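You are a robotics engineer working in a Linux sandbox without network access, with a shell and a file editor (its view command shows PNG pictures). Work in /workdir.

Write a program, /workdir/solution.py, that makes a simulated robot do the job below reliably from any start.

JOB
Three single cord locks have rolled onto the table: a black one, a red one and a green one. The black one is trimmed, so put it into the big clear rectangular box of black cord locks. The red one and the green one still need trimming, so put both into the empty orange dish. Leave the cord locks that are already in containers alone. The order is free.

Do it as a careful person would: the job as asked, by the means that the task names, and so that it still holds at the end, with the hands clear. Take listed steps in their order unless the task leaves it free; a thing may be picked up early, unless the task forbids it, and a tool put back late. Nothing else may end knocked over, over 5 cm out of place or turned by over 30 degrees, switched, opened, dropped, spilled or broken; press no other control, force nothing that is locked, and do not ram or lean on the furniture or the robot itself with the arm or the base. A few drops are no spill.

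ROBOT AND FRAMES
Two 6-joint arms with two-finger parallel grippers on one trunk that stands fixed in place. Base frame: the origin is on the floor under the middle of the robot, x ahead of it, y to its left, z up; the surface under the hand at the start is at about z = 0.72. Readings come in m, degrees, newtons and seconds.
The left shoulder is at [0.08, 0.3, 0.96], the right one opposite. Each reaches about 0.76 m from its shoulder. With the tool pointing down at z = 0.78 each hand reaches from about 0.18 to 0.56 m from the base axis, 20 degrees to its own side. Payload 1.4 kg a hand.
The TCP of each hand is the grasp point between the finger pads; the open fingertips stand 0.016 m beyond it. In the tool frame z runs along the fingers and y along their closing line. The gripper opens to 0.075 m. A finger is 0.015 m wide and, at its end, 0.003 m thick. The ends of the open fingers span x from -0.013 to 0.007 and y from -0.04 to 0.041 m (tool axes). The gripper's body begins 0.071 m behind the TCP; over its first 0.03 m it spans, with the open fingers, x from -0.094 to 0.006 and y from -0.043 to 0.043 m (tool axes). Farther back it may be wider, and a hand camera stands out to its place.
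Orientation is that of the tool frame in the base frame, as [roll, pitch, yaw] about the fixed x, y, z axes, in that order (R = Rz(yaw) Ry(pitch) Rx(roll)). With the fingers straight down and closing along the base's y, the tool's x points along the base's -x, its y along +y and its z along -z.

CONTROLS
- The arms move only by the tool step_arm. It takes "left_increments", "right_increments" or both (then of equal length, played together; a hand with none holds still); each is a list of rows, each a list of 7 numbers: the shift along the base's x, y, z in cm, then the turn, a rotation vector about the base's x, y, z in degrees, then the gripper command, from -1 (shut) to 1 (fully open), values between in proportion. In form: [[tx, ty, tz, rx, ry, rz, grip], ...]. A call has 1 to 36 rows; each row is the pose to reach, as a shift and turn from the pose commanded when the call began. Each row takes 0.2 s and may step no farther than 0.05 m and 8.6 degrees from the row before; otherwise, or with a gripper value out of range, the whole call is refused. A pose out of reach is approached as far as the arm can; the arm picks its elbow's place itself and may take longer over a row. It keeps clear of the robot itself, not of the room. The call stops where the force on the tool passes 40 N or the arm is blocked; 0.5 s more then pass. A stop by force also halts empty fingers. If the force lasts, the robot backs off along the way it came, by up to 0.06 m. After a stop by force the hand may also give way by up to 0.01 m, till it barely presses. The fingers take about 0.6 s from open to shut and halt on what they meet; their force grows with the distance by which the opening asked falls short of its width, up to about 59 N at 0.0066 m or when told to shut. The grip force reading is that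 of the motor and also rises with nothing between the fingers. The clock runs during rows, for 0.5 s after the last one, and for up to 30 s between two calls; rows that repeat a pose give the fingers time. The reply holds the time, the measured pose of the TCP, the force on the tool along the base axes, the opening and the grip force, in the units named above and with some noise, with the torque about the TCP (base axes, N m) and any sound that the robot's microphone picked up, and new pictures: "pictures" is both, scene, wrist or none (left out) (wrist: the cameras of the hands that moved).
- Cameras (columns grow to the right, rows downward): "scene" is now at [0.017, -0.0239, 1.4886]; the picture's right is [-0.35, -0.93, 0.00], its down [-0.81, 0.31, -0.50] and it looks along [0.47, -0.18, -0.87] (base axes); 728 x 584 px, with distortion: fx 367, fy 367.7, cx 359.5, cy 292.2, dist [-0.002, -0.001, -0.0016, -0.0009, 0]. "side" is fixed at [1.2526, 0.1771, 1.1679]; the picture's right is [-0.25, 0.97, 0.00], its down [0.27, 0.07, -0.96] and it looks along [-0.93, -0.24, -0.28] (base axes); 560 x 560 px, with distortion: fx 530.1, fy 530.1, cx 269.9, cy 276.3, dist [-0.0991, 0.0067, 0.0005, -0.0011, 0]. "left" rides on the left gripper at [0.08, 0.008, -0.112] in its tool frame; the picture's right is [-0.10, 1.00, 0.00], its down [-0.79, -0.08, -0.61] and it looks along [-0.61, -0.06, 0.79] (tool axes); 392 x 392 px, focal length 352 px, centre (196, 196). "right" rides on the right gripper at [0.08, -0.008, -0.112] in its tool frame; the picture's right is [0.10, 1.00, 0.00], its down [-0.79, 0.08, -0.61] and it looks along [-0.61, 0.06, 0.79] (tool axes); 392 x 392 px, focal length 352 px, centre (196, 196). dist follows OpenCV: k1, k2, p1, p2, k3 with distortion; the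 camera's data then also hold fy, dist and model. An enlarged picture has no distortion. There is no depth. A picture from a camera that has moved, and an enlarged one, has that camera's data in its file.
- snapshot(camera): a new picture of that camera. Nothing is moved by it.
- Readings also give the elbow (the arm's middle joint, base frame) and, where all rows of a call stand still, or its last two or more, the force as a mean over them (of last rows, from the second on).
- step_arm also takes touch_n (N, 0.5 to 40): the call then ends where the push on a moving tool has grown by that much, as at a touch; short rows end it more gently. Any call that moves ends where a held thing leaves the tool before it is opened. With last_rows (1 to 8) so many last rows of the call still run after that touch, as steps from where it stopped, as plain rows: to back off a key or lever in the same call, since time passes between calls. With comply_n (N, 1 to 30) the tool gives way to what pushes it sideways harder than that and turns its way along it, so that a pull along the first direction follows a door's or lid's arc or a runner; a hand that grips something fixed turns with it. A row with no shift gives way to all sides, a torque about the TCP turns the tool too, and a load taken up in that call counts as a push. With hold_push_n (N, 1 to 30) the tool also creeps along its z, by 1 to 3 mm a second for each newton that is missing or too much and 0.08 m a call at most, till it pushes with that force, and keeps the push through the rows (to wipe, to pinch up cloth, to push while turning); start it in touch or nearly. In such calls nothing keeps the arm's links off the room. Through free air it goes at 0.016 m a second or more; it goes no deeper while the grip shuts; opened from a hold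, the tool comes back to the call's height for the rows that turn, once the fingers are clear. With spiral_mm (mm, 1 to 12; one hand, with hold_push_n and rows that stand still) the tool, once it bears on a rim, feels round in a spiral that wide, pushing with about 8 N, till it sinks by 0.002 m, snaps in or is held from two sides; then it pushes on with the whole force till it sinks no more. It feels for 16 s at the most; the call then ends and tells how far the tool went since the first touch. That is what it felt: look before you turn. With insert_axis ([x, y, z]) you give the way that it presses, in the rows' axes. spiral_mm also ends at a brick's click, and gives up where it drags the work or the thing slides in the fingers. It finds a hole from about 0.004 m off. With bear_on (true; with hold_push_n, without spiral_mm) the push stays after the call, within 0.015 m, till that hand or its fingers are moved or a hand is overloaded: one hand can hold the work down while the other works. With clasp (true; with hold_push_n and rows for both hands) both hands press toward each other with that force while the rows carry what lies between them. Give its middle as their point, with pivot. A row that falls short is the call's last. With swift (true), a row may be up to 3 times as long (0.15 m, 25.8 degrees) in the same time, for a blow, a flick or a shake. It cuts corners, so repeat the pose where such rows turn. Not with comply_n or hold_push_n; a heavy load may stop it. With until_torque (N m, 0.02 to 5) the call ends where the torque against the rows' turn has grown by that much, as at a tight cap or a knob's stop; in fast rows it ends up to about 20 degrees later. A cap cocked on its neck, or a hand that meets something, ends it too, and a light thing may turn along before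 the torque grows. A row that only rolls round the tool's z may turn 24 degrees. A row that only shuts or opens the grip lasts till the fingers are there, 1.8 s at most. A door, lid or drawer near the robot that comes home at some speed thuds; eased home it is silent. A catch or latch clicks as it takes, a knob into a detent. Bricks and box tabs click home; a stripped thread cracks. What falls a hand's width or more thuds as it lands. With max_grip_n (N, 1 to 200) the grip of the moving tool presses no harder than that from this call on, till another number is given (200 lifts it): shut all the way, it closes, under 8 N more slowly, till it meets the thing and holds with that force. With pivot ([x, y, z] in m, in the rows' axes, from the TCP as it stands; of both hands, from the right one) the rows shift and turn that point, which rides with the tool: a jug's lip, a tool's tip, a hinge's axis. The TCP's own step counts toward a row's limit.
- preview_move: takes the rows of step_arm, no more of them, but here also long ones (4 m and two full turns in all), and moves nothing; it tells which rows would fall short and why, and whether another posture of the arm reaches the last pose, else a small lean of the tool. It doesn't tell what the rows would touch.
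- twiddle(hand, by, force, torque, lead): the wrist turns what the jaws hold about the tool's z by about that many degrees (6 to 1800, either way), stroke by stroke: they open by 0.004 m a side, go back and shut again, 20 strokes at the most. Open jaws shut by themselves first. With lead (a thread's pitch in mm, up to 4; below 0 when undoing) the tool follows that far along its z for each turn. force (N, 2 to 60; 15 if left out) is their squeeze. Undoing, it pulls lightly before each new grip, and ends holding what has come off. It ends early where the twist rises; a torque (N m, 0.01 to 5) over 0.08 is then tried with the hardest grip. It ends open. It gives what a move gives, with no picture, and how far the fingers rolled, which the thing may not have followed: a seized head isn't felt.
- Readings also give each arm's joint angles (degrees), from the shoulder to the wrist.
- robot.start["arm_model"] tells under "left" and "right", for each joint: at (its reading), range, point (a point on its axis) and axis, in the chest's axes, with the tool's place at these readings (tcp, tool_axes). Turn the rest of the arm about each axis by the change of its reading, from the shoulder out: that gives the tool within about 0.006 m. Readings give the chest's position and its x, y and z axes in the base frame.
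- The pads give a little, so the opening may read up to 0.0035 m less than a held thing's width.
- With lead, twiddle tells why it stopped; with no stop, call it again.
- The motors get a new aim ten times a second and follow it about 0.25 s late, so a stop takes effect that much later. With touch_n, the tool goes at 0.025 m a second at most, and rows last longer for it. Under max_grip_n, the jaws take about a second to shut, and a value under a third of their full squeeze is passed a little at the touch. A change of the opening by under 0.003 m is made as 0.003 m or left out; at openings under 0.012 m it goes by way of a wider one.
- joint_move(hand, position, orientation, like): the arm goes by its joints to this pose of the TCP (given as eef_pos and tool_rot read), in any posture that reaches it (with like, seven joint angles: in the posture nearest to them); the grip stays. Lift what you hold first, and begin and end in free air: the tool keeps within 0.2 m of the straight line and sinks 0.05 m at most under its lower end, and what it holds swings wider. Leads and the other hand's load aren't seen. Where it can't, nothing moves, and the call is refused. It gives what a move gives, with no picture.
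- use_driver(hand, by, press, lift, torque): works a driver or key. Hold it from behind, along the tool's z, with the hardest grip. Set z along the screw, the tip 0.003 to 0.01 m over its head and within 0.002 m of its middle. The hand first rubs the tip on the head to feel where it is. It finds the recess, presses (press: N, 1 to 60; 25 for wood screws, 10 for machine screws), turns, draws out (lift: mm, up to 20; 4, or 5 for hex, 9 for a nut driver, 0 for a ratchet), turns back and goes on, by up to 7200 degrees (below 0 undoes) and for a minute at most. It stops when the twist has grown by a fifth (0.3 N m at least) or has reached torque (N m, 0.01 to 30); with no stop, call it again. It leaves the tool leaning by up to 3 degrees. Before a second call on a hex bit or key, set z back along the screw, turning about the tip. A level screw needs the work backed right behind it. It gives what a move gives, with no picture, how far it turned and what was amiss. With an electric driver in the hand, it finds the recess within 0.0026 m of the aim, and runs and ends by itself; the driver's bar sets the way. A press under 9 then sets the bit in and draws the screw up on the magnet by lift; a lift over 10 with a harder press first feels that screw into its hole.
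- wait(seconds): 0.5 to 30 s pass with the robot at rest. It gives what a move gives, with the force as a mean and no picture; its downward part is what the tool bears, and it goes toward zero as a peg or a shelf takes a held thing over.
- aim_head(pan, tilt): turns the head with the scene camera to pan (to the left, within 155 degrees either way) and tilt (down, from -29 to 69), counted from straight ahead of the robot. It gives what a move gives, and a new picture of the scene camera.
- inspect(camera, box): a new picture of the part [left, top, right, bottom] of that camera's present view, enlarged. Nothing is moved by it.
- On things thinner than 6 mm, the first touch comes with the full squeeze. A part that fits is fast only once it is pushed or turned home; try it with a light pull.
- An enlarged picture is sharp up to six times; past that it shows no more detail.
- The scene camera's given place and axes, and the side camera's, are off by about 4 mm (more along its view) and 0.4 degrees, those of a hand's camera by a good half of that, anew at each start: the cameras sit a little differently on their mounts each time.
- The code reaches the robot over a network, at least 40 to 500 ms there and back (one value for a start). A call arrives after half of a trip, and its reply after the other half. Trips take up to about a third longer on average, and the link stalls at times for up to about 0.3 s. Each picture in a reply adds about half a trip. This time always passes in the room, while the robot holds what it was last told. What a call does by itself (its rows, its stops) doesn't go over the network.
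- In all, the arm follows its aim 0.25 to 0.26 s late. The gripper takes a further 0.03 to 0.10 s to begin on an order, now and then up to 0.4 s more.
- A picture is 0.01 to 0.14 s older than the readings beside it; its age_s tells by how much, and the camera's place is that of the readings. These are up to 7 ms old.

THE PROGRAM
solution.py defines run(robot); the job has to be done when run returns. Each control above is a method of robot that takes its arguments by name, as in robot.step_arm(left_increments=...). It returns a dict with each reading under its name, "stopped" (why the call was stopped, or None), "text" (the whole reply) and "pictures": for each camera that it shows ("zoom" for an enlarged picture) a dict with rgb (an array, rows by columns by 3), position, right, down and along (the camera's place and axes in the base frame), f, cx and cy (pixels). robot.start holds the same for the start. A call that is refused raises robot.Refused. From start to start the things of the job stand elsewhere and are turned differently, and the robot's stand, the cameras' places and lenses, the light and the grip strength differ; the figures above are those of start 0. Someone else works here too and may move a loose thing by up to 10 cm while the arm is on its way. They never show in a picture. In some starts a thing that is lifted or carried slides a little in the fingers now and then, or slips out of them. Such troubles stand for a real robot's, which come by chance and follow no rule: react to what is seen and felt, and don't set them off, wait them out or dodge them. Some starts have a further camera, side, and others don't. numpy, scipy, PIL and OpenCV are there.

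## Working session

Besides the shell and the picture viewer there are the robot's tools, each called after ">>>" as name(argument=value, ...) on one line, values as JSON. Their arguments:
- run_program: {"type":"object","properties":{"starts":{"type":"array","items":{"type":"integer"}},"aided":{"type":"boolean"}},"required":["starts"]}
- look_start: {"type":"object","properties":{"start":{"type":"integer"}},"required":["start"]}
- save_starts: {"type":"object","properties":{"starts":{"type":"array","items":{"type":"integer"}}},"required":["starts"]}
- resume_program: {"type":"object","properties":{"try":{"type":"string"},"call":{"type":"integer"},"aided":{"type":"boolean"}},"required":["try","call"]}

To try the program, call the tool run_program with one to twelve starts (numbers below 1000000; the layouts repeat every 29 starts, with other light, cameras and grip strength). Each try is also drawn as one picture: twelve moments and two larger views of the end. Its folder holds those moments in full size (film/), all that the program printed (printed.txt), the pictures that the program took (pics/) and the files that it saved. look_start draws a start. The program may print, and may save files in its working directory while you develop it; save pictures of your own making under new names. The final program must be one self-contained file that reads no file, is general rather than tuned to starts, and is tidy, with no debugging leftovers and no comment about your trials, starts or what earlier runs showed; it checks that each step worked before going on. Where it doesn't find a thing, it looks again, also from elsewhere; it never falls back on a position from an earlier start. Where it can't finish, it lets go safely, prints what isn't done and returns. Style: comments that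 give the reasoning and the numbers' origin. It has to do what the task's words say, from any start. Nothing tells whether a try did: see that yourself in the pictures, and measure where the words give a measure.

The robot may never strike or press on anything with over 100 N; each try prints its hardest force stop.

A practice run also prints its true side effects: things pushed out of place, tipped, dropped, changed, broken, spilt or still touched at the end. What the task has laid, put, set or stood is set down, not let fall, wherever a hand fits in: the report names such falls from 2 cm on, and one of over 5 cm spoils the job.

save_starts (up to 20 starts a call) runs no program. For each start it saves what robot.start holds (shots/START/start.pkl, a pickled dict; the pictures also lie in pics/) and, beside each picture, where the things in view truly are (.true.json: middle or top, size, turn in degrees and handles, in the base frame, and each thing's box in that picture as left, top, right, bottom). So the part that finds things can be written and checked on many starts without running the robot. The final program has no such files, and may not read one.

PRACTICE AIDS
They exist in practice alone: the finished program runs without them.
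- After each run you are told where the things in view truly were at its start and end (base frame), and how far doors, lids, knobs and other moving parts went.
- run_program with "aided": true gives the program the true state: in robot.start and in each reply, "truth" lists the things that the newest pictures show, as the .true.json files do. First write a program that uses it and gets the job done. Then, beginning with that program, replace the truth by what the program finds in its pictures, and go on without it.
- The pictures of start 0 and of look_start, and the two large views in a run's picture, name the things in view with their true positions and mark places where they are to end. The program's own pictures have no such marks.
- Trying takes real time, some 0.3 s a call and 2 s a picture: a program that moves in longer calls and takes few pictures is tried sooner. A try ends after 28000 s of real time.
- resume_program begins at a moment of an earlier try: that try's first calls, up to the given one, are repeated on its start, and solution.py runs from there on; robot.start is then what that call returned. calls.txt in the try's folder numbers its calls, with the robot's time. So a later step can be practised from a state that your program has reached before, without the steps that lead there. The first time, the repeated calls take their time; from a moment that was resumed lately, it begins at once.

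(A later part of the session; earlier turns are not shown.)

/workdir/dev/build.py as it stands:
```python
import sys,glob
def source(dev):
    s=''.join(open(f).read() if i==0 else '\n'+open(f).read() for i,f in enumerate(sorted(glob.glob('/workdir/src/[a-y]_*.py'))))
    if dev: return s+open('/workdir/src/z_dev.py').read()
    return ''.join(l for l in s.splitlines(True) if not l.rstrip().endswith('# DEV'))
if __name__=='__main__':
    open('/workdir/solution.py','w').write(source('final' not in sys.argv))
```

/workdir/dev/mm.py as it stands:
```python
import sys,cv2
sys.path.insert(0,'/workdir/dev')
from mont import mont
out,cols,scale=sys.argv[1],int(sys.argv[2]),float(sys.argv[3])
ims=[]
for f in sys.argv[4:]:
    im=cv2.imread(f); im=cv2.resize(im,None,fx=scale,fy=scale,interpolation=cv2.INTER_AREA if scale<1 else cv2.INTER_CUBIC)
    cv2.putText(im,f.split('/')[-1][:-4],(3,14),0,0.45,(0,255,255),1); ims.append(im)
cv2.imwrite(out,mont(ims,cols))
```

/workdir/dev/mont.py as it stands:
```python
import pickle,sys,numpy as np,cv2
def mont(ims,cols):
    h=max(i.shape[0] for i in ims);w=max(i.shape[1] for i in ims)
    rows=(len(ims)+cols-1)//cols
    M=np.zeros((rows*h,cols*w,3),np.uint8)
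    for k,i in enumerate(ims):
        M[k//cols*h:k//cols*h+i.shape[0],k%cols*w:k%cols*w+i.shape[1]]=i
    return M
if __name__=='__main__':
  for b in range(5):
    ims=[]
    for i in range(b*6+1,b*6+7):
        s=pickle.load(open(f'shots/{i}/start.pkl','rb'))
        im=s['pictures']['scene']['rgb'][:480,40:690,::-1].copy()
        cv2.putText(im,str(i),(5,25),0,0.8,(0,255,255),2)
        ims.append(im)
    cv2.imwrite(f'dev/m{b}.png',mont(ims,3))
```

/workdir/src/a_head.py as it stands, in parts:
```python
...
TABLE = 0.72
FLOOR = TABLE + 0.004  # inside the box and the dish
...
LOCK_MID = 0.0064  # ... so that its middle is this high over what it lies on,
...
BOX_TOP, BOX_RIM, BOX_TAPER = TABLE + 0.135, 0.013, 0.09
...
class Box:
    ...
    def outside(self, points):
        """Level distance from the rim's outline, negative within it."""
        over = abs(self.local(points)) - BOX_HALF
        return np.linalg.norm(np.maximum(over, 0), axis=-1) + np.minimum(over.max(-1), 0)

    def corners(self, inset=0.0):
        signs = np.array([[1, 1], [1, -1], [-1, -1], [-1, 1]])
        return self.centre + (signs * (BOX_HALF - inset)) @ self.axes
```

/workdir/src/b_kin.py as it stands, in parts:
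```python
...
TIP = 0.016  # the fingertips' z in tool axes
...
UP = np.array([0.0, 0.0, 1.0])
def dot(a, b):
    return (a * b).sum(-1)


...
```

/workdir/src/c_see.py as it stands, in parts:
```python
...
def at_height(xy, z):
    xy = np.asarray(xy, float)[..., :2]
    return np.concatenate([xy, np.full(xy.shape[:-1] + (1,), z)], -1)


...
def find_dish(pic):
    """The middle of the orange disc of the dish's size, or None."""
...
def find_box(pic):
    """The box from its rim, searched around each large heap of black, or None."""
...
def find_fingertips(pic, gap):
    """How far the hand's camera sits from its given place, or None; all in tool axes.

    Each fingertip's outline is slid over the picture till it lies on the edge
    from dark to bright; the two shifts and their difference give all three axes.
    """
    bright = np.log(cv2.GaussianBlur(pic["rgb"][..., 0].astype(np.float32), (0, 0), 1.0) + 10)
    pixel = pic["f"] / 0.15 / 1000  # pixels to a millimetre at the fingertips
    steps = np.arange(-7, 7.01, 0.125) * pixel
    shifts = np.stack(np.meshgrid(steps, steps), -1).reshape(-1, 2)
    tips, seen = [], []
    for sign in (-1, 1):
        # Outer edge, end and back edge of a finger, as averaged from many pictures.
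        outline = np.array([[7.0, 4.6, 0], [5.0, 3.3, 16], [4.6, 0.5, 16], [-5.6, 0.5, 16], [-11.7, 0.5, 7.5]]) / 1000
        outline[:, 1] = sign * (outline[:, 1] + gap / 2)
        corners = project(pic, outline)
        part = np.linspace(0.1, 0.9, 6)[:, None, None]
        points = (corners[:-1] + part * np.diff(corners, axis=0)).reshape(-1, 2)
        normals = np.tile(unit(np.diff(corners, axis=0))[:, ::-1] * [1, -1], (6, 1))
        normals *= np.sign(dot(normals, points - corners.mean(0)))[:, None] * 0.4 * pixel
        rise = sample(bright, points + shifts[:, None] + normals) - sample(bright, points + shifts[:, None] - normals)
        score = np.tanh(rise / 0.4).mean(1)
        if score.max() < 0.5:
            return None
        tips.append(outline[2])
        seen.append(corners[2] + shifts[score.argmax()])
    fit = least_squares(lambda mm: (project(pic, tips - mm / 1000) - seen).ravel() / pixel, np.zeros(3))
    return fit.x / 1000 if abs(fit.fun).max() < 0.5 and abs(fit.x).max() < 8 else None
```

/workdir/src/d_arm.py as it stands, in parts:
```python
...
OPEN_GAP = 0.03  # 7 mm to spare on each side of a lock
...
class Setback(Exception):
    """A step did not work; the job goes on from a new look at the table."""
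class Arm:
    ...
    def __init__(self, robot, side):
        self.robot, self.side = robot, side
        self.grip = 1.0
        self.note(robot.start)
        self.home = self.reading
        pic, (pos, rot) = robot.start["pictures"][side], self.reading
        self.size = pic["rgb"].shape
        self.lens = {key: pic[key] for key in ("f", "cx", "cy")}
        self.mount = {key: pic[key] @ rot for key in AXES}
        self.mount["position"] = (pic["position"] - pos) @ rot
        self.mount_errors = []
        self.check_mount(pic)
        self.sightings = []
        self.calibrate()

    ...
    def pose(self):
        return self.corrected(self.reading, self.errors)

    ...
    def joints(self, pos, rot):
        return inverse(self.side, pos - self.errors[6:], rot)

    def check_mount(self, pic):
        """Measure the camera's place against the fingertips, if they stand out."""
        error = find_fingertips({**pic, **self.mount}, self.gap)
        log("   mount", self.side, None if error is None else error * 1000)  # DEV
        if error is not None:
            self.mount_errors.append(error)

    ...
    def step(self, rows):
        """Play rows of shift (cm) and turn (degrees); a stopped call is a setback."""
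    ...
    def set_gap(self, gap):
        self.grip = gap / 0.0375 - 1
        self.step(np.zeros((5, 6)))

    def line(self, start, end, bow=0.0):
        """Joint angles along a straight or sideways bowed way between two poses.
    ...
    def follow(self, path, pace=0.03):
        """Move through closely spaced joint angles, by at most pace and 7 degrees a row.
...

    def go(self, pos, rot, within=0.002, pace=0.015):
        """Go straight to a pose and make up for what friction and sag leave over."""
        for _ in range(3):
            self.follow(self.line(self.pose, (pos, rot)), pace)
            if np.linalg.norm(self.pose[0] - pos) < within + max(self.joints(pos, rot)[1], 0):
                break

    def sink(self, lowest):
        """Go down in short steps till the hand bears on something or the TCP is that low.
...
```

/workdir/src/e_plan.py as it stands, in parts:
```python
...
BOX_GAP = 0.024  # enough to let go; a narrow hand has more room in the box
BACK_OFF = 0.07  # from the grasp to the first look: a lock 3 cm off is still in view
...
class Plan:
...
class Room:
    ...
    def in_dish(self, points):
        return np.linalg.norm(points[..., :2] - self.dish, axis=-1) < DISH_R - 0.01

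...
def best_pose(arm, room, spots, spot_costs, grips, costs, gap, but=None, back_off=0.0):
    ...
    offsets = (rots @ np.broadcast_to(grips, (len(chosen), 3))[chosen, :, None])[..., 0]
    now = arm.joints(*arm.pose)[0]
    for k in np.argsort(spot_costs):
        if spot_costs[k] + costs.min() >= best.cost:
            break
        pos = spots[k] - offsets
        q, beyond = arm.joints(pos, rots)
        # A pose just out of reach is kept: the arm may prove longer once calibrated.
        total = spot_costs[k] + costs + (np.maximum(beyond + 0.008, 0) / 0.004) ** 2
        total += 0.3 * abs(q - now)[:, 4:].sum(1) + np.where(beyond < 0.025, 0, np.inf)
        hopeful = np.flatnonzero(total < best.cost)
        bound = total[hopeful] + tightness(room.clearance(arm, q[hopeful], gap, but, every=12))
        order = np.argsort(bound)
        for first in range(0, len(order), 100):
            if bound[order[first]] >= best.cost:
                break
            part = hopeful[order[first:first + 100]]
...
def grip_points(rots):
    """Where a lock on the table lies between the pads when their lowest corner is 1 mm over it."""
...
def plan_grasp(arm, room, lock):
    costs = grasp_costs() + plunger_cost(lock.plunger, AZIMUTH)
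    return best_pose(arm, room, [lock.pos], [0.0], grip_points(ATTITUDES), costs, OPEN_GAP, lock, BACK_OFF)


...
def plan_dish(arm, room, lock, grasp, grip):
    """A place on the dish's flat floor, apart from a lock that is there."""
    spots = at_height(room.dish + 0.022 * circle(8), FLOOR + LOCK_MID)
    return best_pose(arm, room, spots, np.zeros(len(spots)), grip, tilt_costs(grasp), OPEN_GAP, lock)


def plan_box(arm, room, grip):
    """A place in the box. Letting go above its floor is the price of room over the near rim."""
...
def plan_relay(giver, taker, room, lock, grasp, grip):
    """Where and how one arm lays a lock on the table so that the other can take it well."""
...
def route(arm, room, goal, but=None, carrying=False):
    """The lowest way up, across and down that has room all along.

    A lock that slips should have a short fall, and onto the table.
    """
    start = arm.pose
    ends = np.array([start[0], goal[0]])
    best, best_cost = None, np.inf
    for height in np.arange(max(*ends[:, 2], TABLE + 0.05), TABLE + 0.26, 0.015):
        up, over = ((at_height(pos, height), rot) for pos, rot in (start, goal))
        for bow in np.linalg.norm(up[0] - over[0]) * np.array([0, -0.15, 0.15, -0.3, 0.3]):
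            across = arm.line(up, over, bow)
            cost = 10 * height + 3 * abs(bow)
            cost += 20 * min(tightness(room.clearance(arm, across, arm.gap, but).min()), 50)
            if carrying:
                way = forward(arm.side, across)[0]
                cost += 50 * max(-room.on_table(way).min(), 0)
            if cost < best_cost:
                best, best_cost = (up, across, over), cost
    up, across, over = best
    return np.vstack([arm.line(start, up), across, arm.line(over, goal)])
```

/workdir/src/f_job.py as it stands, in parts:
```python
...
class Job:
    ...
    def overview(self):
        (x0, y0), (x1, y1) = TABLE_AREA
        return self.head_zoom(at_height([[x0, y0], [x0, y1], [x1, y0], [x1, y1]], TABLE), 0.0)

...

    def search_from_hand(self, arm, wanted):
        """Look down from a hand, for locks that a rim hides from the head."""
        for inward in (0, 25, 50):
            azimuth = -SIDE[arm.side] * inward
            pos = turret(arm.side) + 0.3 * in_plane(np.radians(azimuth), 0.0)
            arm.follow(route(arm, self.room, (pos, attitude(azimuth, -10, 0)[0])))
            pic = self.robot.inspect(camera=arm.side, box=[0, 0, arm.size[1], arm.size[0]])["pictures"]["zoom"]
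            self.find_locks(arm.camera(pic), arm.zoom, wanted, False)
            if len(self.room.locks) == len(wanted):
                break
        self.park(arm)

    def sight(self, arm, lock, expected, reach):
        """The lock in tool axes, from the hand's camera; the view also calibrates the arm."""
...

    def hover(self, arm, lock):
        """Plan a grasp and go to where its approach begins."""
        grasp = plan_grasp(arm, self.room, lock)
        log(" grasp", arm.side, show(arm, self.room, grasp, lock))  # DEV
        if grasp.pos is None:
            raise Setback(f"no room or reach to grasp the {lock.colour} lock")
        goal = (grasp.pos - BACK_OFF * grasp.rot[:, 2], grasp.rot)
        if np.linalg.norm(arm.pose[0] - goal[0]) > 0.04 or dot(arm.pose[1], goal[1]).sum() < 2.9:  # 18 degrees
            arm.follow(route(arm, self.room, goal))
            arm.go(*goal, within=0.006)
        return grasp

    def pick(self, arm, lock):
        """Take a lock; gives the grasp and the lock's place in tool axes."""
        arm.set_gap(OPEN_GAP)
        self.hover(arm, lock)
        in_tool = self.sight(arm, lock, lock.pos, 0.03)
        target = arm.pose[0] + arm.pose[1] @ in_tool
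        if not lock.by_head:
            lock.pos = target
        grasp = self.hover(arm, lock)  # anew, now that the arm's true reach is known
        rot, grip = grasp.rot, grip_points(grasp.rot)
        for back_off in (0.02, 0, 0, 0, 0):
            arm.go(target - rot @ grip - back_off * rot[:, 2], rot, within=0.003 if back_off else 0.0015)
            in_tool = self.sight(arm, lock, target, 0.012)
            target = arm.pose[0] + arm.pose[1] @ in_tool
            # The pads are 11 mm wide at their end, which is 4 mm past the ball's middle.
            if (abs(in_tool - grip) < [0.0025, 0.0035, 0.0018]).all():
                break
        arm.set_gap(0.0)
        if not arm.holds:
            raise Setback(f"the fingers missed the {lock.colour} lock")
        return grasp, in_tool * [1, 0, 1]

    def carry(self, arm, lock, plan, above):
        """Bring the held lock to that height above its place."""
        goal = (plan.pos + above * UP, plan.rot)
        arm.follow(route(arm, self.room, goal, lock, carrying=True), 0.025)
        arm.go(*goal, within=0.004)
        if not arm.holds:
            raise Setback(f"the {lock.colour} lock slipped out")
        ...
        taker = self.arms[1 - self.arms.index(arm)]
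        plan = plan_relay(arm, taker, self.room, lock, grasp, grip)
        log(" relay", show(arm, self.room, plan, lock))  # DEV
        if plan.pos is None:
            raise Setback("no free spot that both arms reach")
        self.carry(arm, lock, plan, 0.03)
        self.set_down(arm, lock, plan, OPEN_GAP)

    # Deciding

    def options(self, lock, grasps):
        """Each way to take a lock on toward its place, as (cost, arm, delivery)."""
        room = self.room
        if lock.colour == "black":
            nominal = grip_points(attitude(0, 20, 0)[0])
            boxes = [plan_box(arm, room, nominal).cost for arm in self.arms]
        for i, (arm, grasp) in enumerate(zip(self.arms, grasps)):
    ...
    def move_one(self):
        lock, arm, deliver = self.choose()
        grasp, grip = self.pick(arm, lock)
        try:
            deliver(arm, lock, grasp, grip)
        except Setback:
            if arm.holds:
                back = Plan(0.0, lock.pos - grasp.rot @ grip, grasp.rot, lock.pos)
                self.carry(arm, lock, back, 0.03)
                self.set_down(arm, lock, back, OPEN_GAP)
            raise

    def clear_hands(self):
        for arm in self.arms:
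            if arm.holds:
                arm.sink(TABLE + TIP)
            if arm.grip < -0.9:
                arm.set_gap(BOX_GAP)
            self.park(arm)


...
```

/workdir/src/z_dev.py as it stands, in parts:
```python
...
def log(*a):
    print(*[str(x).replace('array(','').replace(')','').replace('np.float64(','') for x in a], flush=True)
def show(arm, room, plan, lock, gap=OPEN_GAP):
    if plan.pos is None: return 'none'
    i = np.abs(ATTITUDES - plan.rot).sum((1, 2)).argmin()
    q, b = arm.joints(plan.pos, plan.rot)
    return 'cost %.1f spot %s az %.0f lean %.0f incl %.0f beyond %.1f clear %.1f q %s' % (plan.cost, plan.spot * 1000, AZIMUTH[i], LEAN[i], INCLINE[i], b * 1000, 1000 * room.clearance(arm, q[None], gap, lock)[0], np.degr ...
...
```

>>> run_program(starts=[5,2,22], aided=true)

```text
start 5: the program ran to its end; ended at 105 s after 102 calls; force stops 0; side effects: none; picture: runs/010_start5/film.png
truly, at the start (base frame, m): cord lock middle [0.587, 0.103, 0.726], turned 122.0 degrees; storage box middle [0.693, -0.192, 0.788], turned -174.0 degrees; cord lock middle [0.571, 0.031, 0.726], turned 97.0 degrees; plastic dish middle [0.351, -0.039, 0.739], turned -138.0 degrees; cord lock middle [0.518, 0.092, 0.726], turned -45.0 degrees; kitchen scale tare button middle [0.509, -0.57, 0.739], slid to -0.0 (shut 0.0, open 0.002); kitchen scale middle [0.595, -0.515, 0.729], turned -90.0 degrees; red cord lock plunger middle [0.57, 0.038, 0.726], slid to -0.0 (shut 0.0, open 0.003); power lead middle [0.451, 0.361, 0.547]; record key middle [0.512, 0.367, 0.561], slid to -0.0 (shut 0.0, open 0.001); power bank plug middle [0.377, 0.406, 0.548], turned 136.0 degrees; recorder plug middle [0.543, 0.34, 0.55], turned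 156.0 degrees; carrying loop middle [0.44, 0.4, 0.535]; recorder fan middle [0.54, 0.384, 0.553], turned to 0.0 degrees (shut 0.0, open 360.0); data recorder middle [0.548, 0.383, 0.54], turned 156.0 degrees; power bank middle [0.424, 0.471, 0.54], turned 136.0 degrees
truly, at the end (base frame, m): cord lock middle [0.587, 0.103, 0.726], turned 122.0 degrees; storage box middle [0.693, -0.192, 0.788], turned -174.0 degrees; cord lock middle [0.571, 0.031, 0.726], turned 97.0 degrees; plastic dish middle [0.335, -0.127, 0.739], turned -137.0 degrees; cord lock middle [0.518, 0.092, 0.726], turned -45.0 degrees; kitchen scale tare button middle [0.509, -0.57, 0.739], slid to -0.0 (shut 0.0, open 0.002); kitchen scale middle [0.595, -0.515, 0.729], turned -90.0 degrees; sanding block middle [0.55, -0.665, 0.735], turned -178.0 degrees; power bank plug middle [0.377, 0.406, 0.548], turned 136.0 degrees; power bank middle [0.424, 0.471, 0.54], turned 136.0 degrees; power lead middle [0.451, 0.361, 0.547]; carrying loop middle [0.44, 0.4, 0.535]; recorder fan middle [0.54, 0.384, 0.553], turned to 0.0 degrees (shut 0.0, open 360.0); recorder plug middle [0.543, 0.34, 0.55], turned 156.0 degrees; data recorder middle [0.548, 0.383, 0.54], turned 156.0 degrees; marker pen middle [0.68, -0.685, 0.729], turned -100.0 degrees
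truly, parts that move: kitchen scale tare button slides from 0 (shut) to 2 (open) mm: -0 at the start, -0 to -0 on the way, -0 at the end; red cord lock plunger slides from 0 (shut) to 3 (open) mm: -0 at the start, -0 to -0 on the way, -0 at the end; record key slides from 0 (shut) to 1 (open) mm: -0 at the start, -0 to -0 on the way, -0 at the end; recorder fan turns from 0 (shut) to 360 (open) degrees: 0 at the start, 0 to 0 on the way, 0 at the end; green cord lock plunger slides from 0 (shut) to 3 (open) mm: -0 at the start, -0 to -0 on the way, -0 at the end; black cord lock plunger slides from 0 (shut) to 3 (open) mm: -0 at the start, -0 to -0 on the way, -0 at the end

start 2: the program ran to its end; ended at 101 s after 104 calls; force stops 0; side effects: none; picture: runs/010_start2/film.png
truly, at the start (base frame, m): cord lock middle [0.482, 0.175, 0.726], turned -153.0 degrees; storage box middle [0.631, -0.033, 0.788], turned -9.0 degrees; cord lock middle [0.513, 0.261, 0.726], turned 28.0 degrees; plastic dish middle [0.278, 0.131, 0.739], turned -60.0 degrees; cord lock middle [0.475, 0.214, 0.726], turned 53.0 degrees; green cord lock plunger middle [0.479, 0.22, 0.726], slid to -0.0 (shut 0.0, open 0.003); red cord lock plunger middle [0.519, 0.264, 0.726], slid to -0.0 (shut 0.0, open 0.003); black cord lock plunger middle [0.476, 0.172, 0.726], slid to -0.0 (shut 0.0, open 0.003); kitchen scale middle [0.545, -0.515, 0.729], turned -90.0 degrees; kitchen scale tare button middle [0.459, -0.57, 0.739], slid to -0.0 (shut 0.0, open 0.002); record key middle [0.462, 0.367, 0.561], slid to -0.0 (shut 0.0, open 0.001); power lead middle [0.401, 0.361, 0.547]; recorder plug middle [0.493, 0.34, 0.55], turned 156.0 degrees; recorder fan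 middle [0.49, 0.384, 0.553], turned to 0.0 degrees (shut 0.0, open 360.0); power bank plug middle [0.327, 0.406, 0.548], turned 136.0 degrees; carrying loop middle [0.39, 0.4, 0.535]
truly, at the end (base frame, m): cord lock middle [0.482, 0.175, 0.726], turned -153.0 degrees; storage box middle [0.631, -0.033, 0.788], turned -9.0 degrees; cord lock middle [0.513, 0.261, 0.726], turned 28.0 degrees; plastic dish middle [0.278, 0.131, 0.739], turned -60.0 degrees; cord lock middle [0.475, 0.214, 0.726], turned 53.0 degrees; kitchen scale tare button middle [0.459, -0.57, 0.739], slid to -0.0 (shut 0.0, open 0.002); kitchen scale middle [0.545, -0.515, 0.729], turned -90.0 degrees; sanding block middle [0.5, -0.665, 0.735], turned -178.0 degrees; red cord lock plunger middle [0.519, 0.264, 0.726], slid to -0.0 (shut 0.0, open 0.003); green cord lock plunger middle [0.479, 0.22, 0.726], slid to -0.0 (shut 0.0, open 0.003); rubber stamp middle [0.475, -0.745, 0.759], turned -180.0 degrees; black cord lock plunger middle [0.476, 0.172, 0.726], slid to -0.0 (shut 0.0, open 0.003); power bank plug middle [0.327, 0.406, 0.548], turned 136.0 degrees; power bank middle [0.374, 0.471, 0.54], turned 136.0 degrees; power lead middle [0.401, 0.361, 0.547]; carrying loop middle [0.39, 0.4, 0.535]
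truly, parts that move: green cord lock plunger slides from 0 (shut) to 3 (open) mm: -0 at the start, -0 to -0 on the way, -0 at the end; red cord lock plunger slides from 0 (shut) to 3 (open) mm: -0 at the start, -0 to -0 on the way, -0 at the end; black cord lock plunger slides from 0 (shut) to 3 (open) mm: -0 at the start, -0 to -0 on the way, -0 at the end; kitchen scale tare button slides from 0 (shut) to 2 (open) mm: -0 at the start, -0 to -0 on the way, -0 at the end; record key slides from 0 (shut) to 1 (open) mm: -0 at the start, -0 to -0 on the way, -0 at the end; recorder fan turns from 0 (shut) to 360 (open) degrees: 0 at the start, 0 to 0 on the way, 0 at the end; power bank key slides from 0 (shut) to 1 (open) mm: -0 at the start, -0 to -0 on the way, -0 at the end

start 22: the program ran to its end; ended at 104 s after 102 calls; force stops 0; side effects: none; picture: runs/010_start22/film.png
truly, at the start (base frame, m): cord lock middle [0.501, 0.127, 0.726], turned -26.0 degrees; storage box middle [0.674, -0.108, 0.788], turned -173.0 degrees; cord lock middle [0.669, 0.162, 0.726], turned 11.0 degrees; plastic dish middle [0.298, 0.041, 0.739], turned -4.0 degrees; cord lock middle [0.442, 0.073, 0.726], turned -150.0 degrees; black cord lock plunger middle [0.508, 0.124, 0.726], slid to -0.0 (shut 0.0, open 0.003); power bank key middle [0.369, 0.344, 0.561], slid to -0.0 (shut 0.0, open 0.001); power bank plug middle [0.377, 0.306, 0.548], turned 136.0 degrees; power lead middle [0.451, 0.261, 0.547]; record key middle [0.512, 0.267, 0.561], slid to -0.0 (shut 0.0, open 0.001); red cord lock plunger middle [0.676, 0.163, 0.726], slid to -0.0 (shut 0.0, open 0.003); carrying loop middle [0.44, 0.3, 0.535]; power bank middle [0.424, 0.371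, 0.54], turned 136.0 degrees; recorder fan middle [0.54, 0.284, 0.553], turned to 0.0 degrees (shut 0.0, open 360.0); recorder plug middle [0.543, 0.24, 0.55], turned 156.0 degrees; data recorder middle [0.548, 0.283, 0.54], turned 156.0 degrees
truly, at the end (base frame, m): cord lock middle [0.501, 0.127, 0.726], turned -26.0 degrees; storage box middle [0.674, -0.108, 0.788], turned -173.0 degrees; cord lock middle [0.669, 0.162, 0.726], turned 11.0 degrees; plastic dish middle [0.298, 0.041, 0.739], turned -4.0 degrees; cord lock middle [0.442, 0.073, 0.726], turned -150.0 degrees; kitchen scale tare button middle [0.509, -0.67, 0.739], slid to -0.0 (shut 0.0, open 0.002); kitchen scale middle [0.595, -0.615, 0.729], turned -90.0 degrees; power bank key middle [0.369, 0.344, 0.561], slid to -0.0 (shut 0.0, open 0.001); power bank middle [0.424, 0.371, 0.54], turned 136.0 degrees; power bank plug middle [0.377, 0.306, 0.548], turned 136.0 degrees; sanding block middle [0.55, -0.765, 0.735], turned -178.0 degrees; black cord lock plunger middle [0.508, 0.124, 0.726], slid to -0.0 (shut 0.0, open 0.003); carrying loop middle [0.44, 0.3, 0.535]; power lead middle [0.451, 0.261, 0.547]; record key middle [0.512, 0.267, 0.561], slid to -0.0 (shut 0.0, open 0.001); green cord lock plunger middle [0.436, 0.069, 0.726], slid to -0.0 (shut 0.0, open 0.003)
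truly, parts that move: black cord lock plunger slides from 0 (shut) to 3 (open) mm: -0 at the start, -0 to -0 on the way, -0 at the end; power bank key slides from 0 (shut) to 1 (open) mm: -0 at the start, -0 to -0 on the way, -0 at the end; record key slides from 0 (shut) to 1 (open) mm: -0 at the start, -0 to -0 on the way, -0 at the end; red cord lock plunger slides from 0 (shut) to 3 (open) mm: -0 at the start, -0 to -0 on the way, -0 at the end; recorder fan turns from 0 (shut) to 360 (open) degrees: 0 at the start, 0 to 0 on the way, 0 at the end; kitchen scale tare button slides from 0 (shut) to 2 (open) mm: -0 at the start, -0 to -0 on the way, -0 at the end; green cord lock plunger slides from 0 (shut) to 3 (open) mm: -0 at the start, -0 to -0 on the way, -0 at the end
```

```bash
cd /workdir && cat runs/010_start*/out.txt | cut -c1-220
```

```text
   mount left None
   mount right [ 2.0 -0.1 -0.6]
wide [ 0.0 -0.0  0.0] []
lean 12 mounts [[ 2.7 -0.3 -0.1]
 [ 3.0 -0.3 -0.6]] err [-0.0 -0.4 -0.6  1.8 -0.5 -0.0]
   up 0.5/0.7 1.4/0.4 0.6/0.3 0.9/0.3 0.5/0.1
   dn 0.2/0.2 -0.1/0.3 0.1/1.2 0.2/1.3 0.8/0.5
   out -0.3/1.4 2.9/0.8 2.1/0.4 1.8/0.4
   in -0.3/1.2 2.6/2.0 4.1/2.9 2.9/1.9
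   lf 1.0/0.2 2.0/0.3 2.7/0.2
   rt 0.8/0.5 1.0/0.1 0.6/0.1
  vision height 8.0 [ 1.8 -1.6 18.5] 0.1:1 0.4:1 1.4:1 3.0:1 5.0:1 7.4:1 8.0:2 8.1:4 8.3:6 8.3:6 8.4:6 8.5:7
lean 42 mounts [[ 2.7 -0.3 -0.1]
 [ 3.0 -0.3 -0.6]
 [ 3.0 -0.2 -0.6]
 [ 2.8 -0.3 -0.1]
 [ 2.5 -0.4  0.4]] err [-0.0 -0.4 -0.6  0.7 -2.0  0.1]
   up 0.2/0.3 -0.1/0.9 0.0/0.7 1.0/0.7 1.9/0.7
   dn 0.1/0.1 0.2/0.1 -0.4/1.1 1.1/0.4 1.7/0.6
   out 1.2/0.9 2.8/0.5 2.5/0.5 2.9/0.8
   in 0.0/0.2 1.3/0.9 3.4/1.8 4.2/2.3
   lf 1.6/0.1 0.6/0.2 2.1/0.6
   rt 0.9/0.1 1.1/0.4 0.6/0.1
  vision height 8.4 [ 7.3 -0.6 16.8] 2.7:2 4.7:3 6.9:2 7.1:3 7.3:5 7.7:9 7.8:10 8.0:13 8.1:16 8.3:19 8.5:20 8.7:26
   mount left None
   mount right [-2.4 -1.9  2.9]
wide [ 0.0  0.0 -0.0] []
lean 12 mounts [[ 2.9  2.3 -7.4]
 [ 2.9  2.3 -7.4]] err [-0.1 -0.6 -1.0  1.0 -0.9  0.1]
   up 1.6/2.1 0.1/0.4 0.9/0.9 0.2/0.9 0.3/1.1
   dn -1.2/1.7 0.4/0.1 0.0/0.7 0.3/1.4 2.0/1.3
   out -0.3/0.6 2.0/1.0 2.1/0.6 2.2/0.2
   in -0.2/0.7 3.7/2.9 5.1/4.1 2.0/2.0
   lf 0.6/0.5 1.2/0.3 1.5/0.2
   rt 0.6/0.0 0.8/0.2 1.3/0.6
  vision height 9.8 [ 1.7 -0.2 20.3] -0.3:-2 0.2:-1 0.8:-0 1.3:1 2.0:1 2.8:1 4.0:3 7.1:2 8.5:2 9.3:4 9.3:4 9.5:4
lean 42 mounts [[ 2.9  2.3 -7.4]
 [ 2.9  2.3 -7.4]
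 [ 3.2  2.4 -8.0]
 [ 3.1  2.3 -7.5]
 [ 3.3  2.2 -7.8]] err [-0.0 -0.5 -0.6 -0.6 -2.1  0.1]
   up 0.2/0.6 0.5/0.6 -0.8/1.3 1.4/0.6 1.7/0.7
   dn 0.2/0.2 -0.1/0.4 -0.4/1.2 0.7/0.9 2.5/0.4
   out 1.0/0.7 3.4/1.0 3.5/1.5 2.1/0.9
   in -0.0/0.5 2.8/1.4 4.9/3.0 2.1/1.3
   lf 1.3/1.0 0.8/0.1 2.5/0.5
   rt 0.8/0.4 1.2/0.2 1.3/0.1
  vision height 9.7 [ 8.3 -0.1 17.5] 2.5:1 5.1:3 7.6:2 9.5:2 9.7:6 9.9:10 10.0:10 10.3:14 10.4:13 10.5:15 10.7:17 10.8:20
   mount left None
   mount right [-1.2  0.5  1.7]
wide [ 0.0 -0.0 -0.0] []
lean 12 mounts [[ 2.1 -0.4 -7.0]
 [ 1.7 -0.5 -6.5]] err [-0.0 -0.5 -1.2  0.8 -1.2  0.2]
   up 1.2/1.9 0.2/0.2 3.0/1.6 0.2/0.2 1.4/1.4
   dn 0.4/0.4 0.3/0.2 0.0/0.3 1.7/1.8 0.5/0.3
   out -0.1/2.7 2.7/0.4 1.8/0.6 2.0/0.8
   in -0.3/0.2 5.1/5.9 3.9/4.8 2.7/1.8
   lf 0.5/1.0 1.2/0.4 1.0/0.3
   rt 0.5/0.2 1.0/0.5 0.8/0.2
  vision height 7.1 [ 1.2  0.3 17.7] 0.8:-1 2.2:1 2.5:0 2.4:0 2.2:-1 2.4:1 2.6:1 2.9:2 5.6:1 5.7:1 6.6:3 6.9:4
lean 42 mounts [[ 2.1 -0.4 -7.0]
 [ 1.7 -0.5 -6.5]
 [ 2.0 -0.4 -7.1]
 [ 1.7 -0.3 -6.6]
 [ 1.7 -0.4 -6.4]] err [-0.0 -0.4 -0.2 -2.3 -2.3  0.1]
   up 1.1/1.2 0.4/0.4 0.1/0.3 -0.9/1.9 1.0/1.0
   dn 0.3/0.2 0.1/0.0 -0.4/0.6 -0.5/0.6 0.6/0.9
   out 2.0/0.3 3.1/1.1 2.6/1.8 2.6/0.2
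   in 0.1/0.3 1.5/1.2 4.1/2.7 2.7/2.0
   lf 1.4/0.6 0.6/0.1 2.5/0.0
   rt 0.8/0.3 0.7/0.4 1.0/0.1
  vision height 8.3 [ 6.8  1.1 16.9] 1.7:2 5.6:2 6.1:3 7.5:5 7.5:4 7.8:7 8.0:8 8.3:10 8.4:10 8.4:12 8.7:14 8.9:16
```

```bash
cd /workdir && python3 - <<'E'
s=open('src/d_arm.py').read()
a=s.index('    def go(self')
s=s[:a]+'''    def go(self, pos, rot, within=0.005):
        """Go straight to a pose in free air; friction and sag can leave a first move 1 cm off."""
        for _ in range(3):
            if np.linalg.norm(self.pose[0] - pos) < within + max(self.joints(pos, rot)[1], 0):
                break
            log("   go", self.side, "by", (pos - self.pose[0]) * 1000)  # DEV
            self.follow(self.line(self.pose, (pos, rot)), 0.015)

    def creep(self, in_tool, target, within):
        """Bring a point of the tool to a target in steps that make any touch a soft one.

        Ends early where the hand bears on something. Friction alone reads as
        up to 3 N and swallows up to 1 cm of command; a touch adds 0.4 N a mm.
        """
        def left():
            pos, rot = self.pose
            return target - pos - rot @ in_tool

        stalled = 0
        for _ in range(8 + int(np.linalg.norm(left()) / 0.003)):
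            way = left()
            if (abs(way) < within).all() or (stalled >= 2 and self.push_up > 6) or stalled >= 7:
                break
            self.step([[*(100 * np.clip(way, -0.004, 0.004)), 0, 0, 0]])
            stalled = stalled + 1 if way[2] < -within and left()[2] - way[2] < 0.0007 else 0
'''
s=s.replace('''        self.check_mount(pic)
        self.sightings''','''        self.check_mount(pic); self.mount_errors = []  # DEV
        self.sightings''')
open('src/d_arm.py','w').write(s)

s=open('src/c_see.py').read()
s=s.replace("abs(fit.x).max() < 8","abs(fit.x).max() < 12")
open('src/c_see.py','w').write(s)

s=open('src/e_plan.py').read()
s=s.replace("TABLE + 0.05), TABLE + 0.26","TABLE + 0.07), TABLE + 0.26")
s=s.replace("(np.maximum(beyond + 0.008, 0) / 0.004) ** 2","(np.maximum(beyond + 0.008, 0) / 0.004) ** 2")
open('src/e_plan.py','w').write(s)

s=open('src/f_job.py').read()
a=s.index('    def hover'); b=s.index('    # Deciding')
s=s[:a]+'''    def hover(self, arm, lock):
        """Plan a grasp and go to where its approach begins, unless the hand is about there."""
        grasp = plan_grasp(arm, self.room, lock)
        log(" grasp", arm.side, show(arm, self.room, grasp, lock))  # DEV
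        if grasp.pos is None:
            raise Setback(f"no room or reach to grasp the {lock.colour} lock")
        goal = (grasp.pos - BACK_OFF * grasp.rot[:, 2], grasp.rot)
        if np.linalg.norm(arm.pose[0] - goal[0]) > 0.04 or dot(arm.pose[1], goal[1]).sum() < 2.9:  # 18 degrees
            arm.follow(route(arm, self.room, goal))
            arm.go(*goal, within=0.008)
        return grasp

    def pick(self, arm, lock):
        """Take a lock; gives the grasp and the lock's place in tool axes."""
        arm.set_gap(OPEN_GAP)
        self.hover(arm, lock)
        in_tool = self.sight(arm, lock, lock.pos, 0.03)
        target = arm.pose[0] + arm.pose[1] @ in_tool
        if not lock.by_head:
            lock.pos = target
        self.containers_moved()
        grasp = self.hover(arm, lock)  # anew, now that the arm's true reach is known
        arm.go(target - grasp.rot @ (grip_points(grasp.rot) + 0.03 * UP), grasp.rot)
        for back_off in (0.01, 0, 0, 0, None):
            in_tool = self.sight(arm, lock, target, 0.012)
            pos, rot = arm.pose
            target, grip = pos + rot @ in_tool, grip_points(rot)
            # The pads are 11 mm wide at their end, which is 4 mm past the ball's middle.
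            if back_off is None or (abs(in_tool - grip) < [0.0022, 0.003, 0.0016]).all():
                break
            arm.creep(grip + back_off * UP, target, 0.002 if back_off else 0.001)
        arm.set_gap(0.0)
        if not arm.holds:
            raise Setback(f"the fingers missed the {lock.colour} lock")
        return Plan(0.0, pos, rot, target), in_tool * [1, 0, 1]

    def carry(self, arm, lock, plan, above):
        """Bring the held lock to that height above its place."""
        goal = (plan.pos + above * UP, plan.rot)
        arm.follow(route(arm, self.room, goal, lock, carrying=True), 0.025)
        arm.go(*goal)
        if not arm.holds:
            raise Setback(f"the {lock.colour} lock slipped out")

    def set_down(self, arm, plan, grip, gap):
        """Lower the lock from above its place till it bears, and let go."""
        arm.creep(grip, plan.spot - 0.003 * UP, 0.002)
        pos, rot = arm.pose
        log("  down by", (pos + rot @ grip - plan.spot) * 1000)  # DEV
        if (pos + rot @ grip)[2] > FLOOR + LOCK_MID + 0.042:
            raise Setback("the hand met something on its way down")
        arm.set_gap(gap)

    def to_dish(self, arm, lock, grasp, grip):
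        self.containers_moved()
        for _ in range(3):
            plan = plan_dish(arm, self.room, lock, grasp, grip)
            log(" dish", show(arm, self.room, plan, lock))  # DEV
            if plan.pos is None:
                raise Setback("no room or reach in the dish")
            self.carry(arm, lock, plan, 0.05)
            if not self.containers_moved():
                return self.set_down(arm, plan, grip, OPEN_GAP)
        raise Setback("the dish does not stay put")

    def to_box(self, arm, lock, grasp, grip):
        self.containers_moved()
        for _ in range(3):
            plan = plan_box(arm, self.room, grip)
            log(" box", show(arm, self.room, plan, lock, BOX_GAP))  # DEV
            if plan.pos is None:
                raise Setback("no room or reach in the box")
            try:
                self.carry(arm, lock, plan, BOX_TOP + 0.035 - plan.spot[2])
            finally:
                self.last_over_box = self.room.box.outside(arm.pose[0]) < 0
            if not self.containers_moved():
                arm.go(plan.pos + 0.045 * UP, plan.rot)
                self.set_down(arm, plan, grip, BOX_GAP)
                return self.open.discard("black")
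        raise Setback("the box does not stay put")

    def to_table(self, arm, lock, grasp, grip):
        self.containers_moved()
        taker = self.arms[1 - self.arms.index(arm)]
        plan = plan_relay(arm, taker, self.room, lock, grasp, grip)
        log(" relay", show(arm, self.room, plan, lock))  # DEV
        if plan.pos is None:
            raise Setback("no free spot that both arms reach")
        self.carry(arm, lock, plan, 0.03)
        self.set_down(arm, plan, grip, OPEN_GAP)

'''+s[b:]
s=s.replace('''                back = Plan(0.0, lock.pos - grasp.rot @ grip, grasp.rot, lock.pos)
                self.carry(arm, lock, back, 0.03)
                self.set_down(arm, lock, back, OPEN_GAP)
''','''                self.carry(arm, lock, grasp, 0.03)
                self.set_down(arm, grasp, grip, OPEN_GAP)
''')
s=s.replace("arm.sink(TABLE + TIP)","arm.creep(TIP * UP, at_height(arm.pose[0], TABLE), 0.02)")
s=s.replace('''    def search_from_hand''','''    def containers_moved(self):
        """Someone else may shift the dish or the box while a hand is on its way."""
        room, pic = self.room, self.overview()
        dish, box = find_dish(pic), find_box(pic)
        log("  now dish", None if dish is None else (dish - room.dish) * 1000, "box", box and (box.centre - room.box.centre) * 1000)  # DEV
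        moved = False
        if dish is not None and np.linalg.norm(dish - room.dish) > 0.012:
            for lock in room.locks:
                if room.in_dish(lock.pos):
                    lock.pos = lock.pos + at_height(dish - room.dish, 0)
            room.dish, moved = dish, True
        if box and abs(box.outside(room.box.corners())).max() > 0.012:
            room.box, moved = box, True
        return moved

    def search_from_hand''')
open('src/f_job.py','w').write(s)
E
python3 dev/build.py
```

```text
(no output)
```

>>> run_program(starts=[5], aided=true)

```text
start 5: the program ran to its end; ended at 514 s after 397 calls; force stops 0; side effects: none; picture: runs/011_start5/film.png
truly, at the start (base frame, m): cord lock middle [0.587, 0.103, 0.726], turned 122.0 degrees; storage box middle [0.693, -0.192, 0.788], turned -174.0 degrees; cord lock middle [0.571, 0.031, 0.726], turned 97.0 degrees; plastic dish middle [0.351, -0.039, 0.739], turned -138.0 degrees; cord lock middle [0.518, 0.092, 0.726], turned -45.0 degrees; kitchen scale tare button middle [0.509, -0.57, 0.739], slid to -0.0 (shut 0.0, open 0.002); kitchen scale middle [0.595, -0.515, 0.729], turned -90.0 degrees; red cord lock plunger middle [0.57, 0.038, 0.726], slid to -0.0 (shut 0.0, open 0.003); power lead middle [0.451, 0.361, 0.547]; record key middle [0.512, 0.367, 0.561], slid to -0.0 (shut 0.0, open 0.001); power bank plug middle [0.377, 0.406, 0.548], turned 136.0 degrees; recorder plug middle [0.543, 0.34, 0.55], turned 156.0 degrees; carrying loop middle [0.44, 0.4, 0.535]; recorder fan middle [0.54, 0.384, 0.553], turned to 0.0 degrees (shut 0.0, open 360.0); data recorder middle [0.548, 0.383, 0.54], turned 156.0 degrees; power bank middle [0.424, 0.471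, 0.54], turned 136.0 degrees
truly, at the end (base frame, m): cord lock middle [0.587, 0.103, 0.726], turned 122.0 degrees; storage box middle [0.693, -0.192, 0.788], turned -174.0 degrees; cord lock middle [0.571, 0.031, 0.726], turned 97.0 degrees; plastic dish middle [0.351, -0.039, 0.739], turned -138.0 degrees; cord lock middle [0.518, 0.092, 0.726], turned -45.0 degrees; kitchen scale tare button middle [0.509, -0.57, 0.739], slid to -0.0 (shut 0.0, open 0.002); kitchen scale middle [0.595, -0.515, 0.729], turned -90.0 degrees; sanding block middle [0.55, -0.665, 0.735], turned -178.0 degrees; power bank plug middle [0.377, 0.406, 0.548], turned 136.0 degrees; power bank middle [0.424, 0.471, 0.54], turned 136.0 degrees; power lead middle [0.451, 0.361, 0.547]; carrying loop middle [0.44, 0.4, 0.535]; record key middle [0.512, 0.367, 0.561], slid to -0.0 (shut 0.0, open 0.001); recorder fan middle [0.54, 0.384, 0.553], turned to 0.0 degrees (shut 0.0, open 360.0); recorder plug middle [0.543, 0.34, 0.55], turned 156.0 degrees; data recorder middle [0.548, 0.383, 0.54], turned 156.0 degrees
truly, parts that move: kitchen scale tare button slides from 0 (shut) to 2 (open) mm: -0 at the start, -0 to -0 on the way, -0 at the end; red cord lock plunger slides from 0 (shut) to 3 (open) mm: -0 at the start, -0 to -0 on the way, -0 at the end; record key slides from 0 (shut) to 1 (open) mm: -0 at the start, -0 to -0 on the way, -0 at the end; recorder fan turns from 0 (shut) to 360 (open) degrees: 0 at the start, 0 to 0 on the way, 0 at the end; power bank key slides from 0 (shut) to 1 (open) mm: -0 at the start, -0 to -0 on the way, -0 at the end; green cord lock plunger slides from 0 (shut) to 3 (open) mm: -0 at the start, -0 to -0 on the way, -0 at the end; black cord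 lock plunger slides from 0 (shut) to 3 (open) mm: -0 at the start, -0 to -0 on the way, -0 at the end
ger where it was
Setback: the green lock is no longer where it was
Setback: the green lock is no longer where it was
Setback: the green lock is no longer where it was
Setback: the green lock is no longer where it was
Setback: the green lock is no longer where it was
Setback: the green lock is no longer where it was
Setback: the green lock is no longer where it was
Setback: the green lock is no longer where it was
Setback: the green lock is no longer where it was
Setback: the green lock is no longer where it was
Not done: the black and the green and the red cord lock could not be put in place.
```

```bash
cd /workdir && grep -v "   step\|spots\|close" runs/011_start5/out.txt | cut -c1-200 | head -90
```

```text
   mount left None
   mount right [-1.2  0.5  1.7]
survey dish [344.0 -40.0] box [ 687.0 -189.0] 6.5 [('black', [581.4, 103.8, 726.4], 124.0, ('red', [565.5,  31.4, 726.4], 96.0, ('green', [512.1,  92.8, 726.4], 316.0] {'black', 'green', 'red'}
options green [(1.3, 'left', 'to_dish', (3.3, 'right', 'to_dish']
 grasp left cost 0.0 spot [512.1  92.8 726.4] az -30 lean 5 incl 0 beyond -12.0 clear 29.2 q [-25.0  14.0 -26.0 -73.0  -0.0   5.0]
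   go left by [ 7.7 -1.8 12.0]
   mount left [ 1.7 -0.4 -6.4]
  sight green [[14.2, -9.7, -5.1]]
  in tool [-8.7 -1.7 93.2] errors [-0.1 -0.4 -0.9  1.2 -0.2 -0.1] [-12.2   8.9  11.1] resid [ 0.2 -0.2 -0.5]
  now dish [0.0 0.0] box [1.0 0.0]
 grasp left cost 0.1 spot [512.1  92.8 726.4] az -30 lean 10 incl 0 beyond -22.5 clear 31.8 q [-25.0  18.0 -35.0 -63.0  -1.0   5.0]
   go left by [  8.4  -6.8 -51.1]
   go left by [-2.2 -1.5 -5.0]
   mount left [ 2.0 -0.4 -7.1]
  sight green [[-5.4, -1.7,  4.4]]
  in tool [ 5.1 -5.4 36.9] errors [-0.1 -0.4 -0.9 -1.1 -1.6  0.2] [3.6 9.7 7.7] resid [-1.2 -0.8  1.2]
   mount left [ 2.0 -0.4 -7.1]
  sight green [[-1.0,  0.5,  0.1]]
  in tool [ 0.4  0.1 21.5] errors [-0.0 -0.3 -0.8 -2.1 -2.1  0.2] [9.6 9.4 6.2] resid [-0.7 -0.2  0.4]
   mount left None
  sight green []
Setback: the green lock is no longer where it was
survey dish [344.0 -40.0] box [ 686.0 -189.0] 6.5 [('black', [581.4, 103.8, 726.4], 124.0, ('red', [565.5,  31.4, 726.4], 96.0, ('green', [512.2,  92.8, 726.4], 316.0] {'black', 'green', 'red'}
options green [(1.3, 'left', 'to_dish', (3.3, 'right', 'to_dish']
 grasp left cost 0.0 spot [512.2  92.8 726.4] az -30 lean 5 incl 0 beyond -12.0 clear 29.2 q [-25.0  14.0 -26.0 -73.0  -0.0   5.0]
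   go left by [ 4.5 -2.5 17.0]
   go left by [-4.0  1.6 -9.8]
   go left by [ -3.2   2.0 -10.6]
   mount left [ 1.9 -0.4 -7.2]
  sight green [[ 12.6, -11.4,  -5.9]]
  in tool [-14.4  -3.5  90.4] errors [-0.1 -0.4 -0.9  1.1 -0.2 -0.1] [-10.5  10.5  11.8] resid [ 0.2 -0.2 -0.5]
  now dish [0.0 0.0] box [1.0 0.0]
 grasp left cost 0.1 spot [512.2  92.8 726.4] az -30 lean 10 incl 0 beyond -23.3 clear 31.8 q [-25.0  19.0 -36.0 -63.0  -1.0   5.0]
   go left by [ 10.5 -10.6 -48.2]
   go left by [ 5.1 -3.1 10.9]
   mount left [ 1.9 -0.4 -7.1]
  sight green [[-4.9, -0.6,  6.4]]
  in tool [ 3.4 -3.2 31.3] errors [-0.0 -0.4 -0.9 -1.6 -1.1  0.2] [6.2 7.9 7.2] resid [-0.9 -0.4  1.5]
   mount left [ 1.9 -0.4 -7.1]
  sight green [[ 0.1,  0.3, -0.6]]
  in tool [-1.1  0.6 22.4] errors [-0.0 -0.4 -0.9 -2.0 -1.2  0.2] [8.5 7.5 6.4] resid [-0.3 -0.0  0.3]
   mount left None
  sight green []
Setback: the green lock is no longer where it was
survey dish [344.0 -40.0] box [ 687.0 -189.0] 6.5 [('black', [581.5, 103.8, 726.4], 124.0, ('red', [565.5,  31.4, 726.4], 96.0, ('green', [512.2,  92.8, 726.4], 316.0] {'black', 'green', 'red'}
options green [(1.3, 'left', 'to_dish', (3.3, 'right', 'to_dish']
 grasp left cost 0.1 spot [512.2  92.8 726.4] az -30 lean 5 incl 0 beyond -12.0 clear 29.2 q [-25.0  14.0 -26.0 -73.0  -0.0   5.0]
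   go left by [ 1.7 -2.8 13.2]
   mount left [ 2.0 -0.4 -7.0]
  sight green [[ 13.1, -11.4,  -4.5]]
  in tool [-13.5  -3.8  91.3] errors [-0.1 -0.4 -0.9  1.1 -0.2 -0.1] [-10.6  10.2  10.8] resid [ 0.2 -0.2 -0.4]
  now dish [0.0 0.0] box [0.0 0.0]
 grasp left cost 0.1 spot [512.2  92.8 726.4] az -30 lean 10 incl 0 beyond -23.4 clear 31.8 q [-25.0  19.0 -36.0 -63.0  -1.0   5.0]
   go left by [  9.7 -10.4 -49.1]
   mount left [ 2.0 -0.4 -7.1]
  sight green [[-5.1, -0.7,  3.8]]
  in tool [ 4.7 -4.4 38.4] errors [-0.1 -0.4 -0.8 -1.5 -1.1  0.2] [5.5 7.9 7.6] resid [-1.1 -0.4  1.1]
   mount left [ 1.9 -0.4 -7.1]
  sight green [[ 0.2, -0.2,  0.3]]
  in tool [-2.1  0.6 20.8] errors [-0.0 -0.4 -0.9 -2.1 -1.5  0.2] [8.9 8.4 6.7] resid [-0.3 -0.3  0.6]
   mount left None
  sight green []
Setback: the green lock is no longer where it was
survey dish [344.0 -40.0] box [ 687.0 -189.0] 6.5 [('black', [581.4, 103.8, 726.4], 124.0, ('red', [565.5,  31.4, 726.4], 96.0, ('green', [512.2,  92.8, 726.4], 316.0] {'black', 'green', 'red'}
options green [(1.3, 'left', 'to_dish', (3.3, 'right', 'to_dish']
 grasp left cost 0.0 spot [512.2  92.8 726.4] az -30 lean 5 incl 0 beyond -11.9 clear 29.2 q [-25.0  14.0 -26.0 -73.0  -0.0   5.0]
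   go left by [ 5.0 -2.7 11.0]
   mount left [ 1.9 -0.4 -7.2]
  sight green [[ 12.7, -11.4,  -4.3]]
  in tool [-12.3  -4.0  89.8] errors [-0.1 -0.4 -0.9  1.1 -0.2 -0.1] [-10.3  10.2  10.7] resid [ 0.2 -0.2 -0.4]
  now dish [0.0 0.0] box [0.0 0.0]
 grasp left cost 0.1 spot [512.2  92.8 726.4] az -30 lean 10 incl 0 beyond -23.6 clear 31.8 q [-25.0  19.0 -36.0 -63.0  -1.0   5.0]
   go left by [  9.2 -10.5 -47.5]
   go left by [-4.7 -0.3 -6.7]
   mount left [ 1.9 -0.4 -7.3]
  sight green [[-4.8, -0.2,  3.9]]
  in tool [ 6.0 -2.6 38.8] errors [-0.1 -0.4 -0.9 -1.4 -0.9  0.2] [5.0 7.1 7.5] resid [-1.1 -0.2  1.1]
   mount left [ 2.0 -0.4 -7.1]
  sight green [[0.5, 0.5, 0.1]]
  in tool [-1.4  1.1 22.0] errors [-0.1 -0.4 -0.8 -1.9 -0.9  0.2] [7.3 6.2 6.7] resid [-0.1  0.1  0.5]
   mount left None
  sight green []
Setback: the green lock is no longer where it was
survey dish [344.0 -40.0] box [ 687.0 -189.0] 6.5 [('black', [581.5, 103.8, 726.4], 124.0, ('red', [565.5,  31.4, 726.4], 96.0, ('green', [512.2,  92.8, 726.4], 316.0] {'black', 'green', 'red'}
options green [(1.3, 'left', 'to_dish', (3.3, 'right', 'to_dish']
 grasp left cost 0.1 spot [512.2  92.8 726.4] az -30 lean 5 incl 0 beyond -12.0 clear 29.2 q [-25.0  14.0 -26.0 -73.0  -0.0   5.0]
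   mount left [ 1.9 -0.4 -7.2]
  sight green [[ 13.5, -11.1,  -4.2]]
  in tool [-18.9  -4.4  83.0] errors [-0.1 -0.4 -0.9  1.1 -0.2 -0.1] [-11.3  10.2  10.5] resid [ 0.2 -0.2 -0.4]
  now dish [0.0 0.0] box [0.0 0.0]
```

```bash
cd /workdir && R=runs/011_start5/pics; ls $R | grep png | sed -n 8,15p | tr '\n' ' '; F=$(ls $R/*zoom.png | sed -n 9p); cat ${F%.png}.json | tr -d ' \n'; python3 dev/mm.py dev/a.png 4 1 $(ls $R/*zoom.png | sed -n 7,9p)
```

```text
006_zoom.png 008_zoom.png 014_zoom.png 015_zoom.png 019_zoom.png 027_zoom.png 032_zoom.png 035_zoom.png {"position":[0.4335,0.1397,0.8327],"right":[0.5829,0.8122,0.0254],"down":[0.5223,-0.3984,0.754],"along":[0.6225,-0.4262,-0.6564],"f":985.4,"cx":193.2,"cy":301.0,"age_s":0.038}
```

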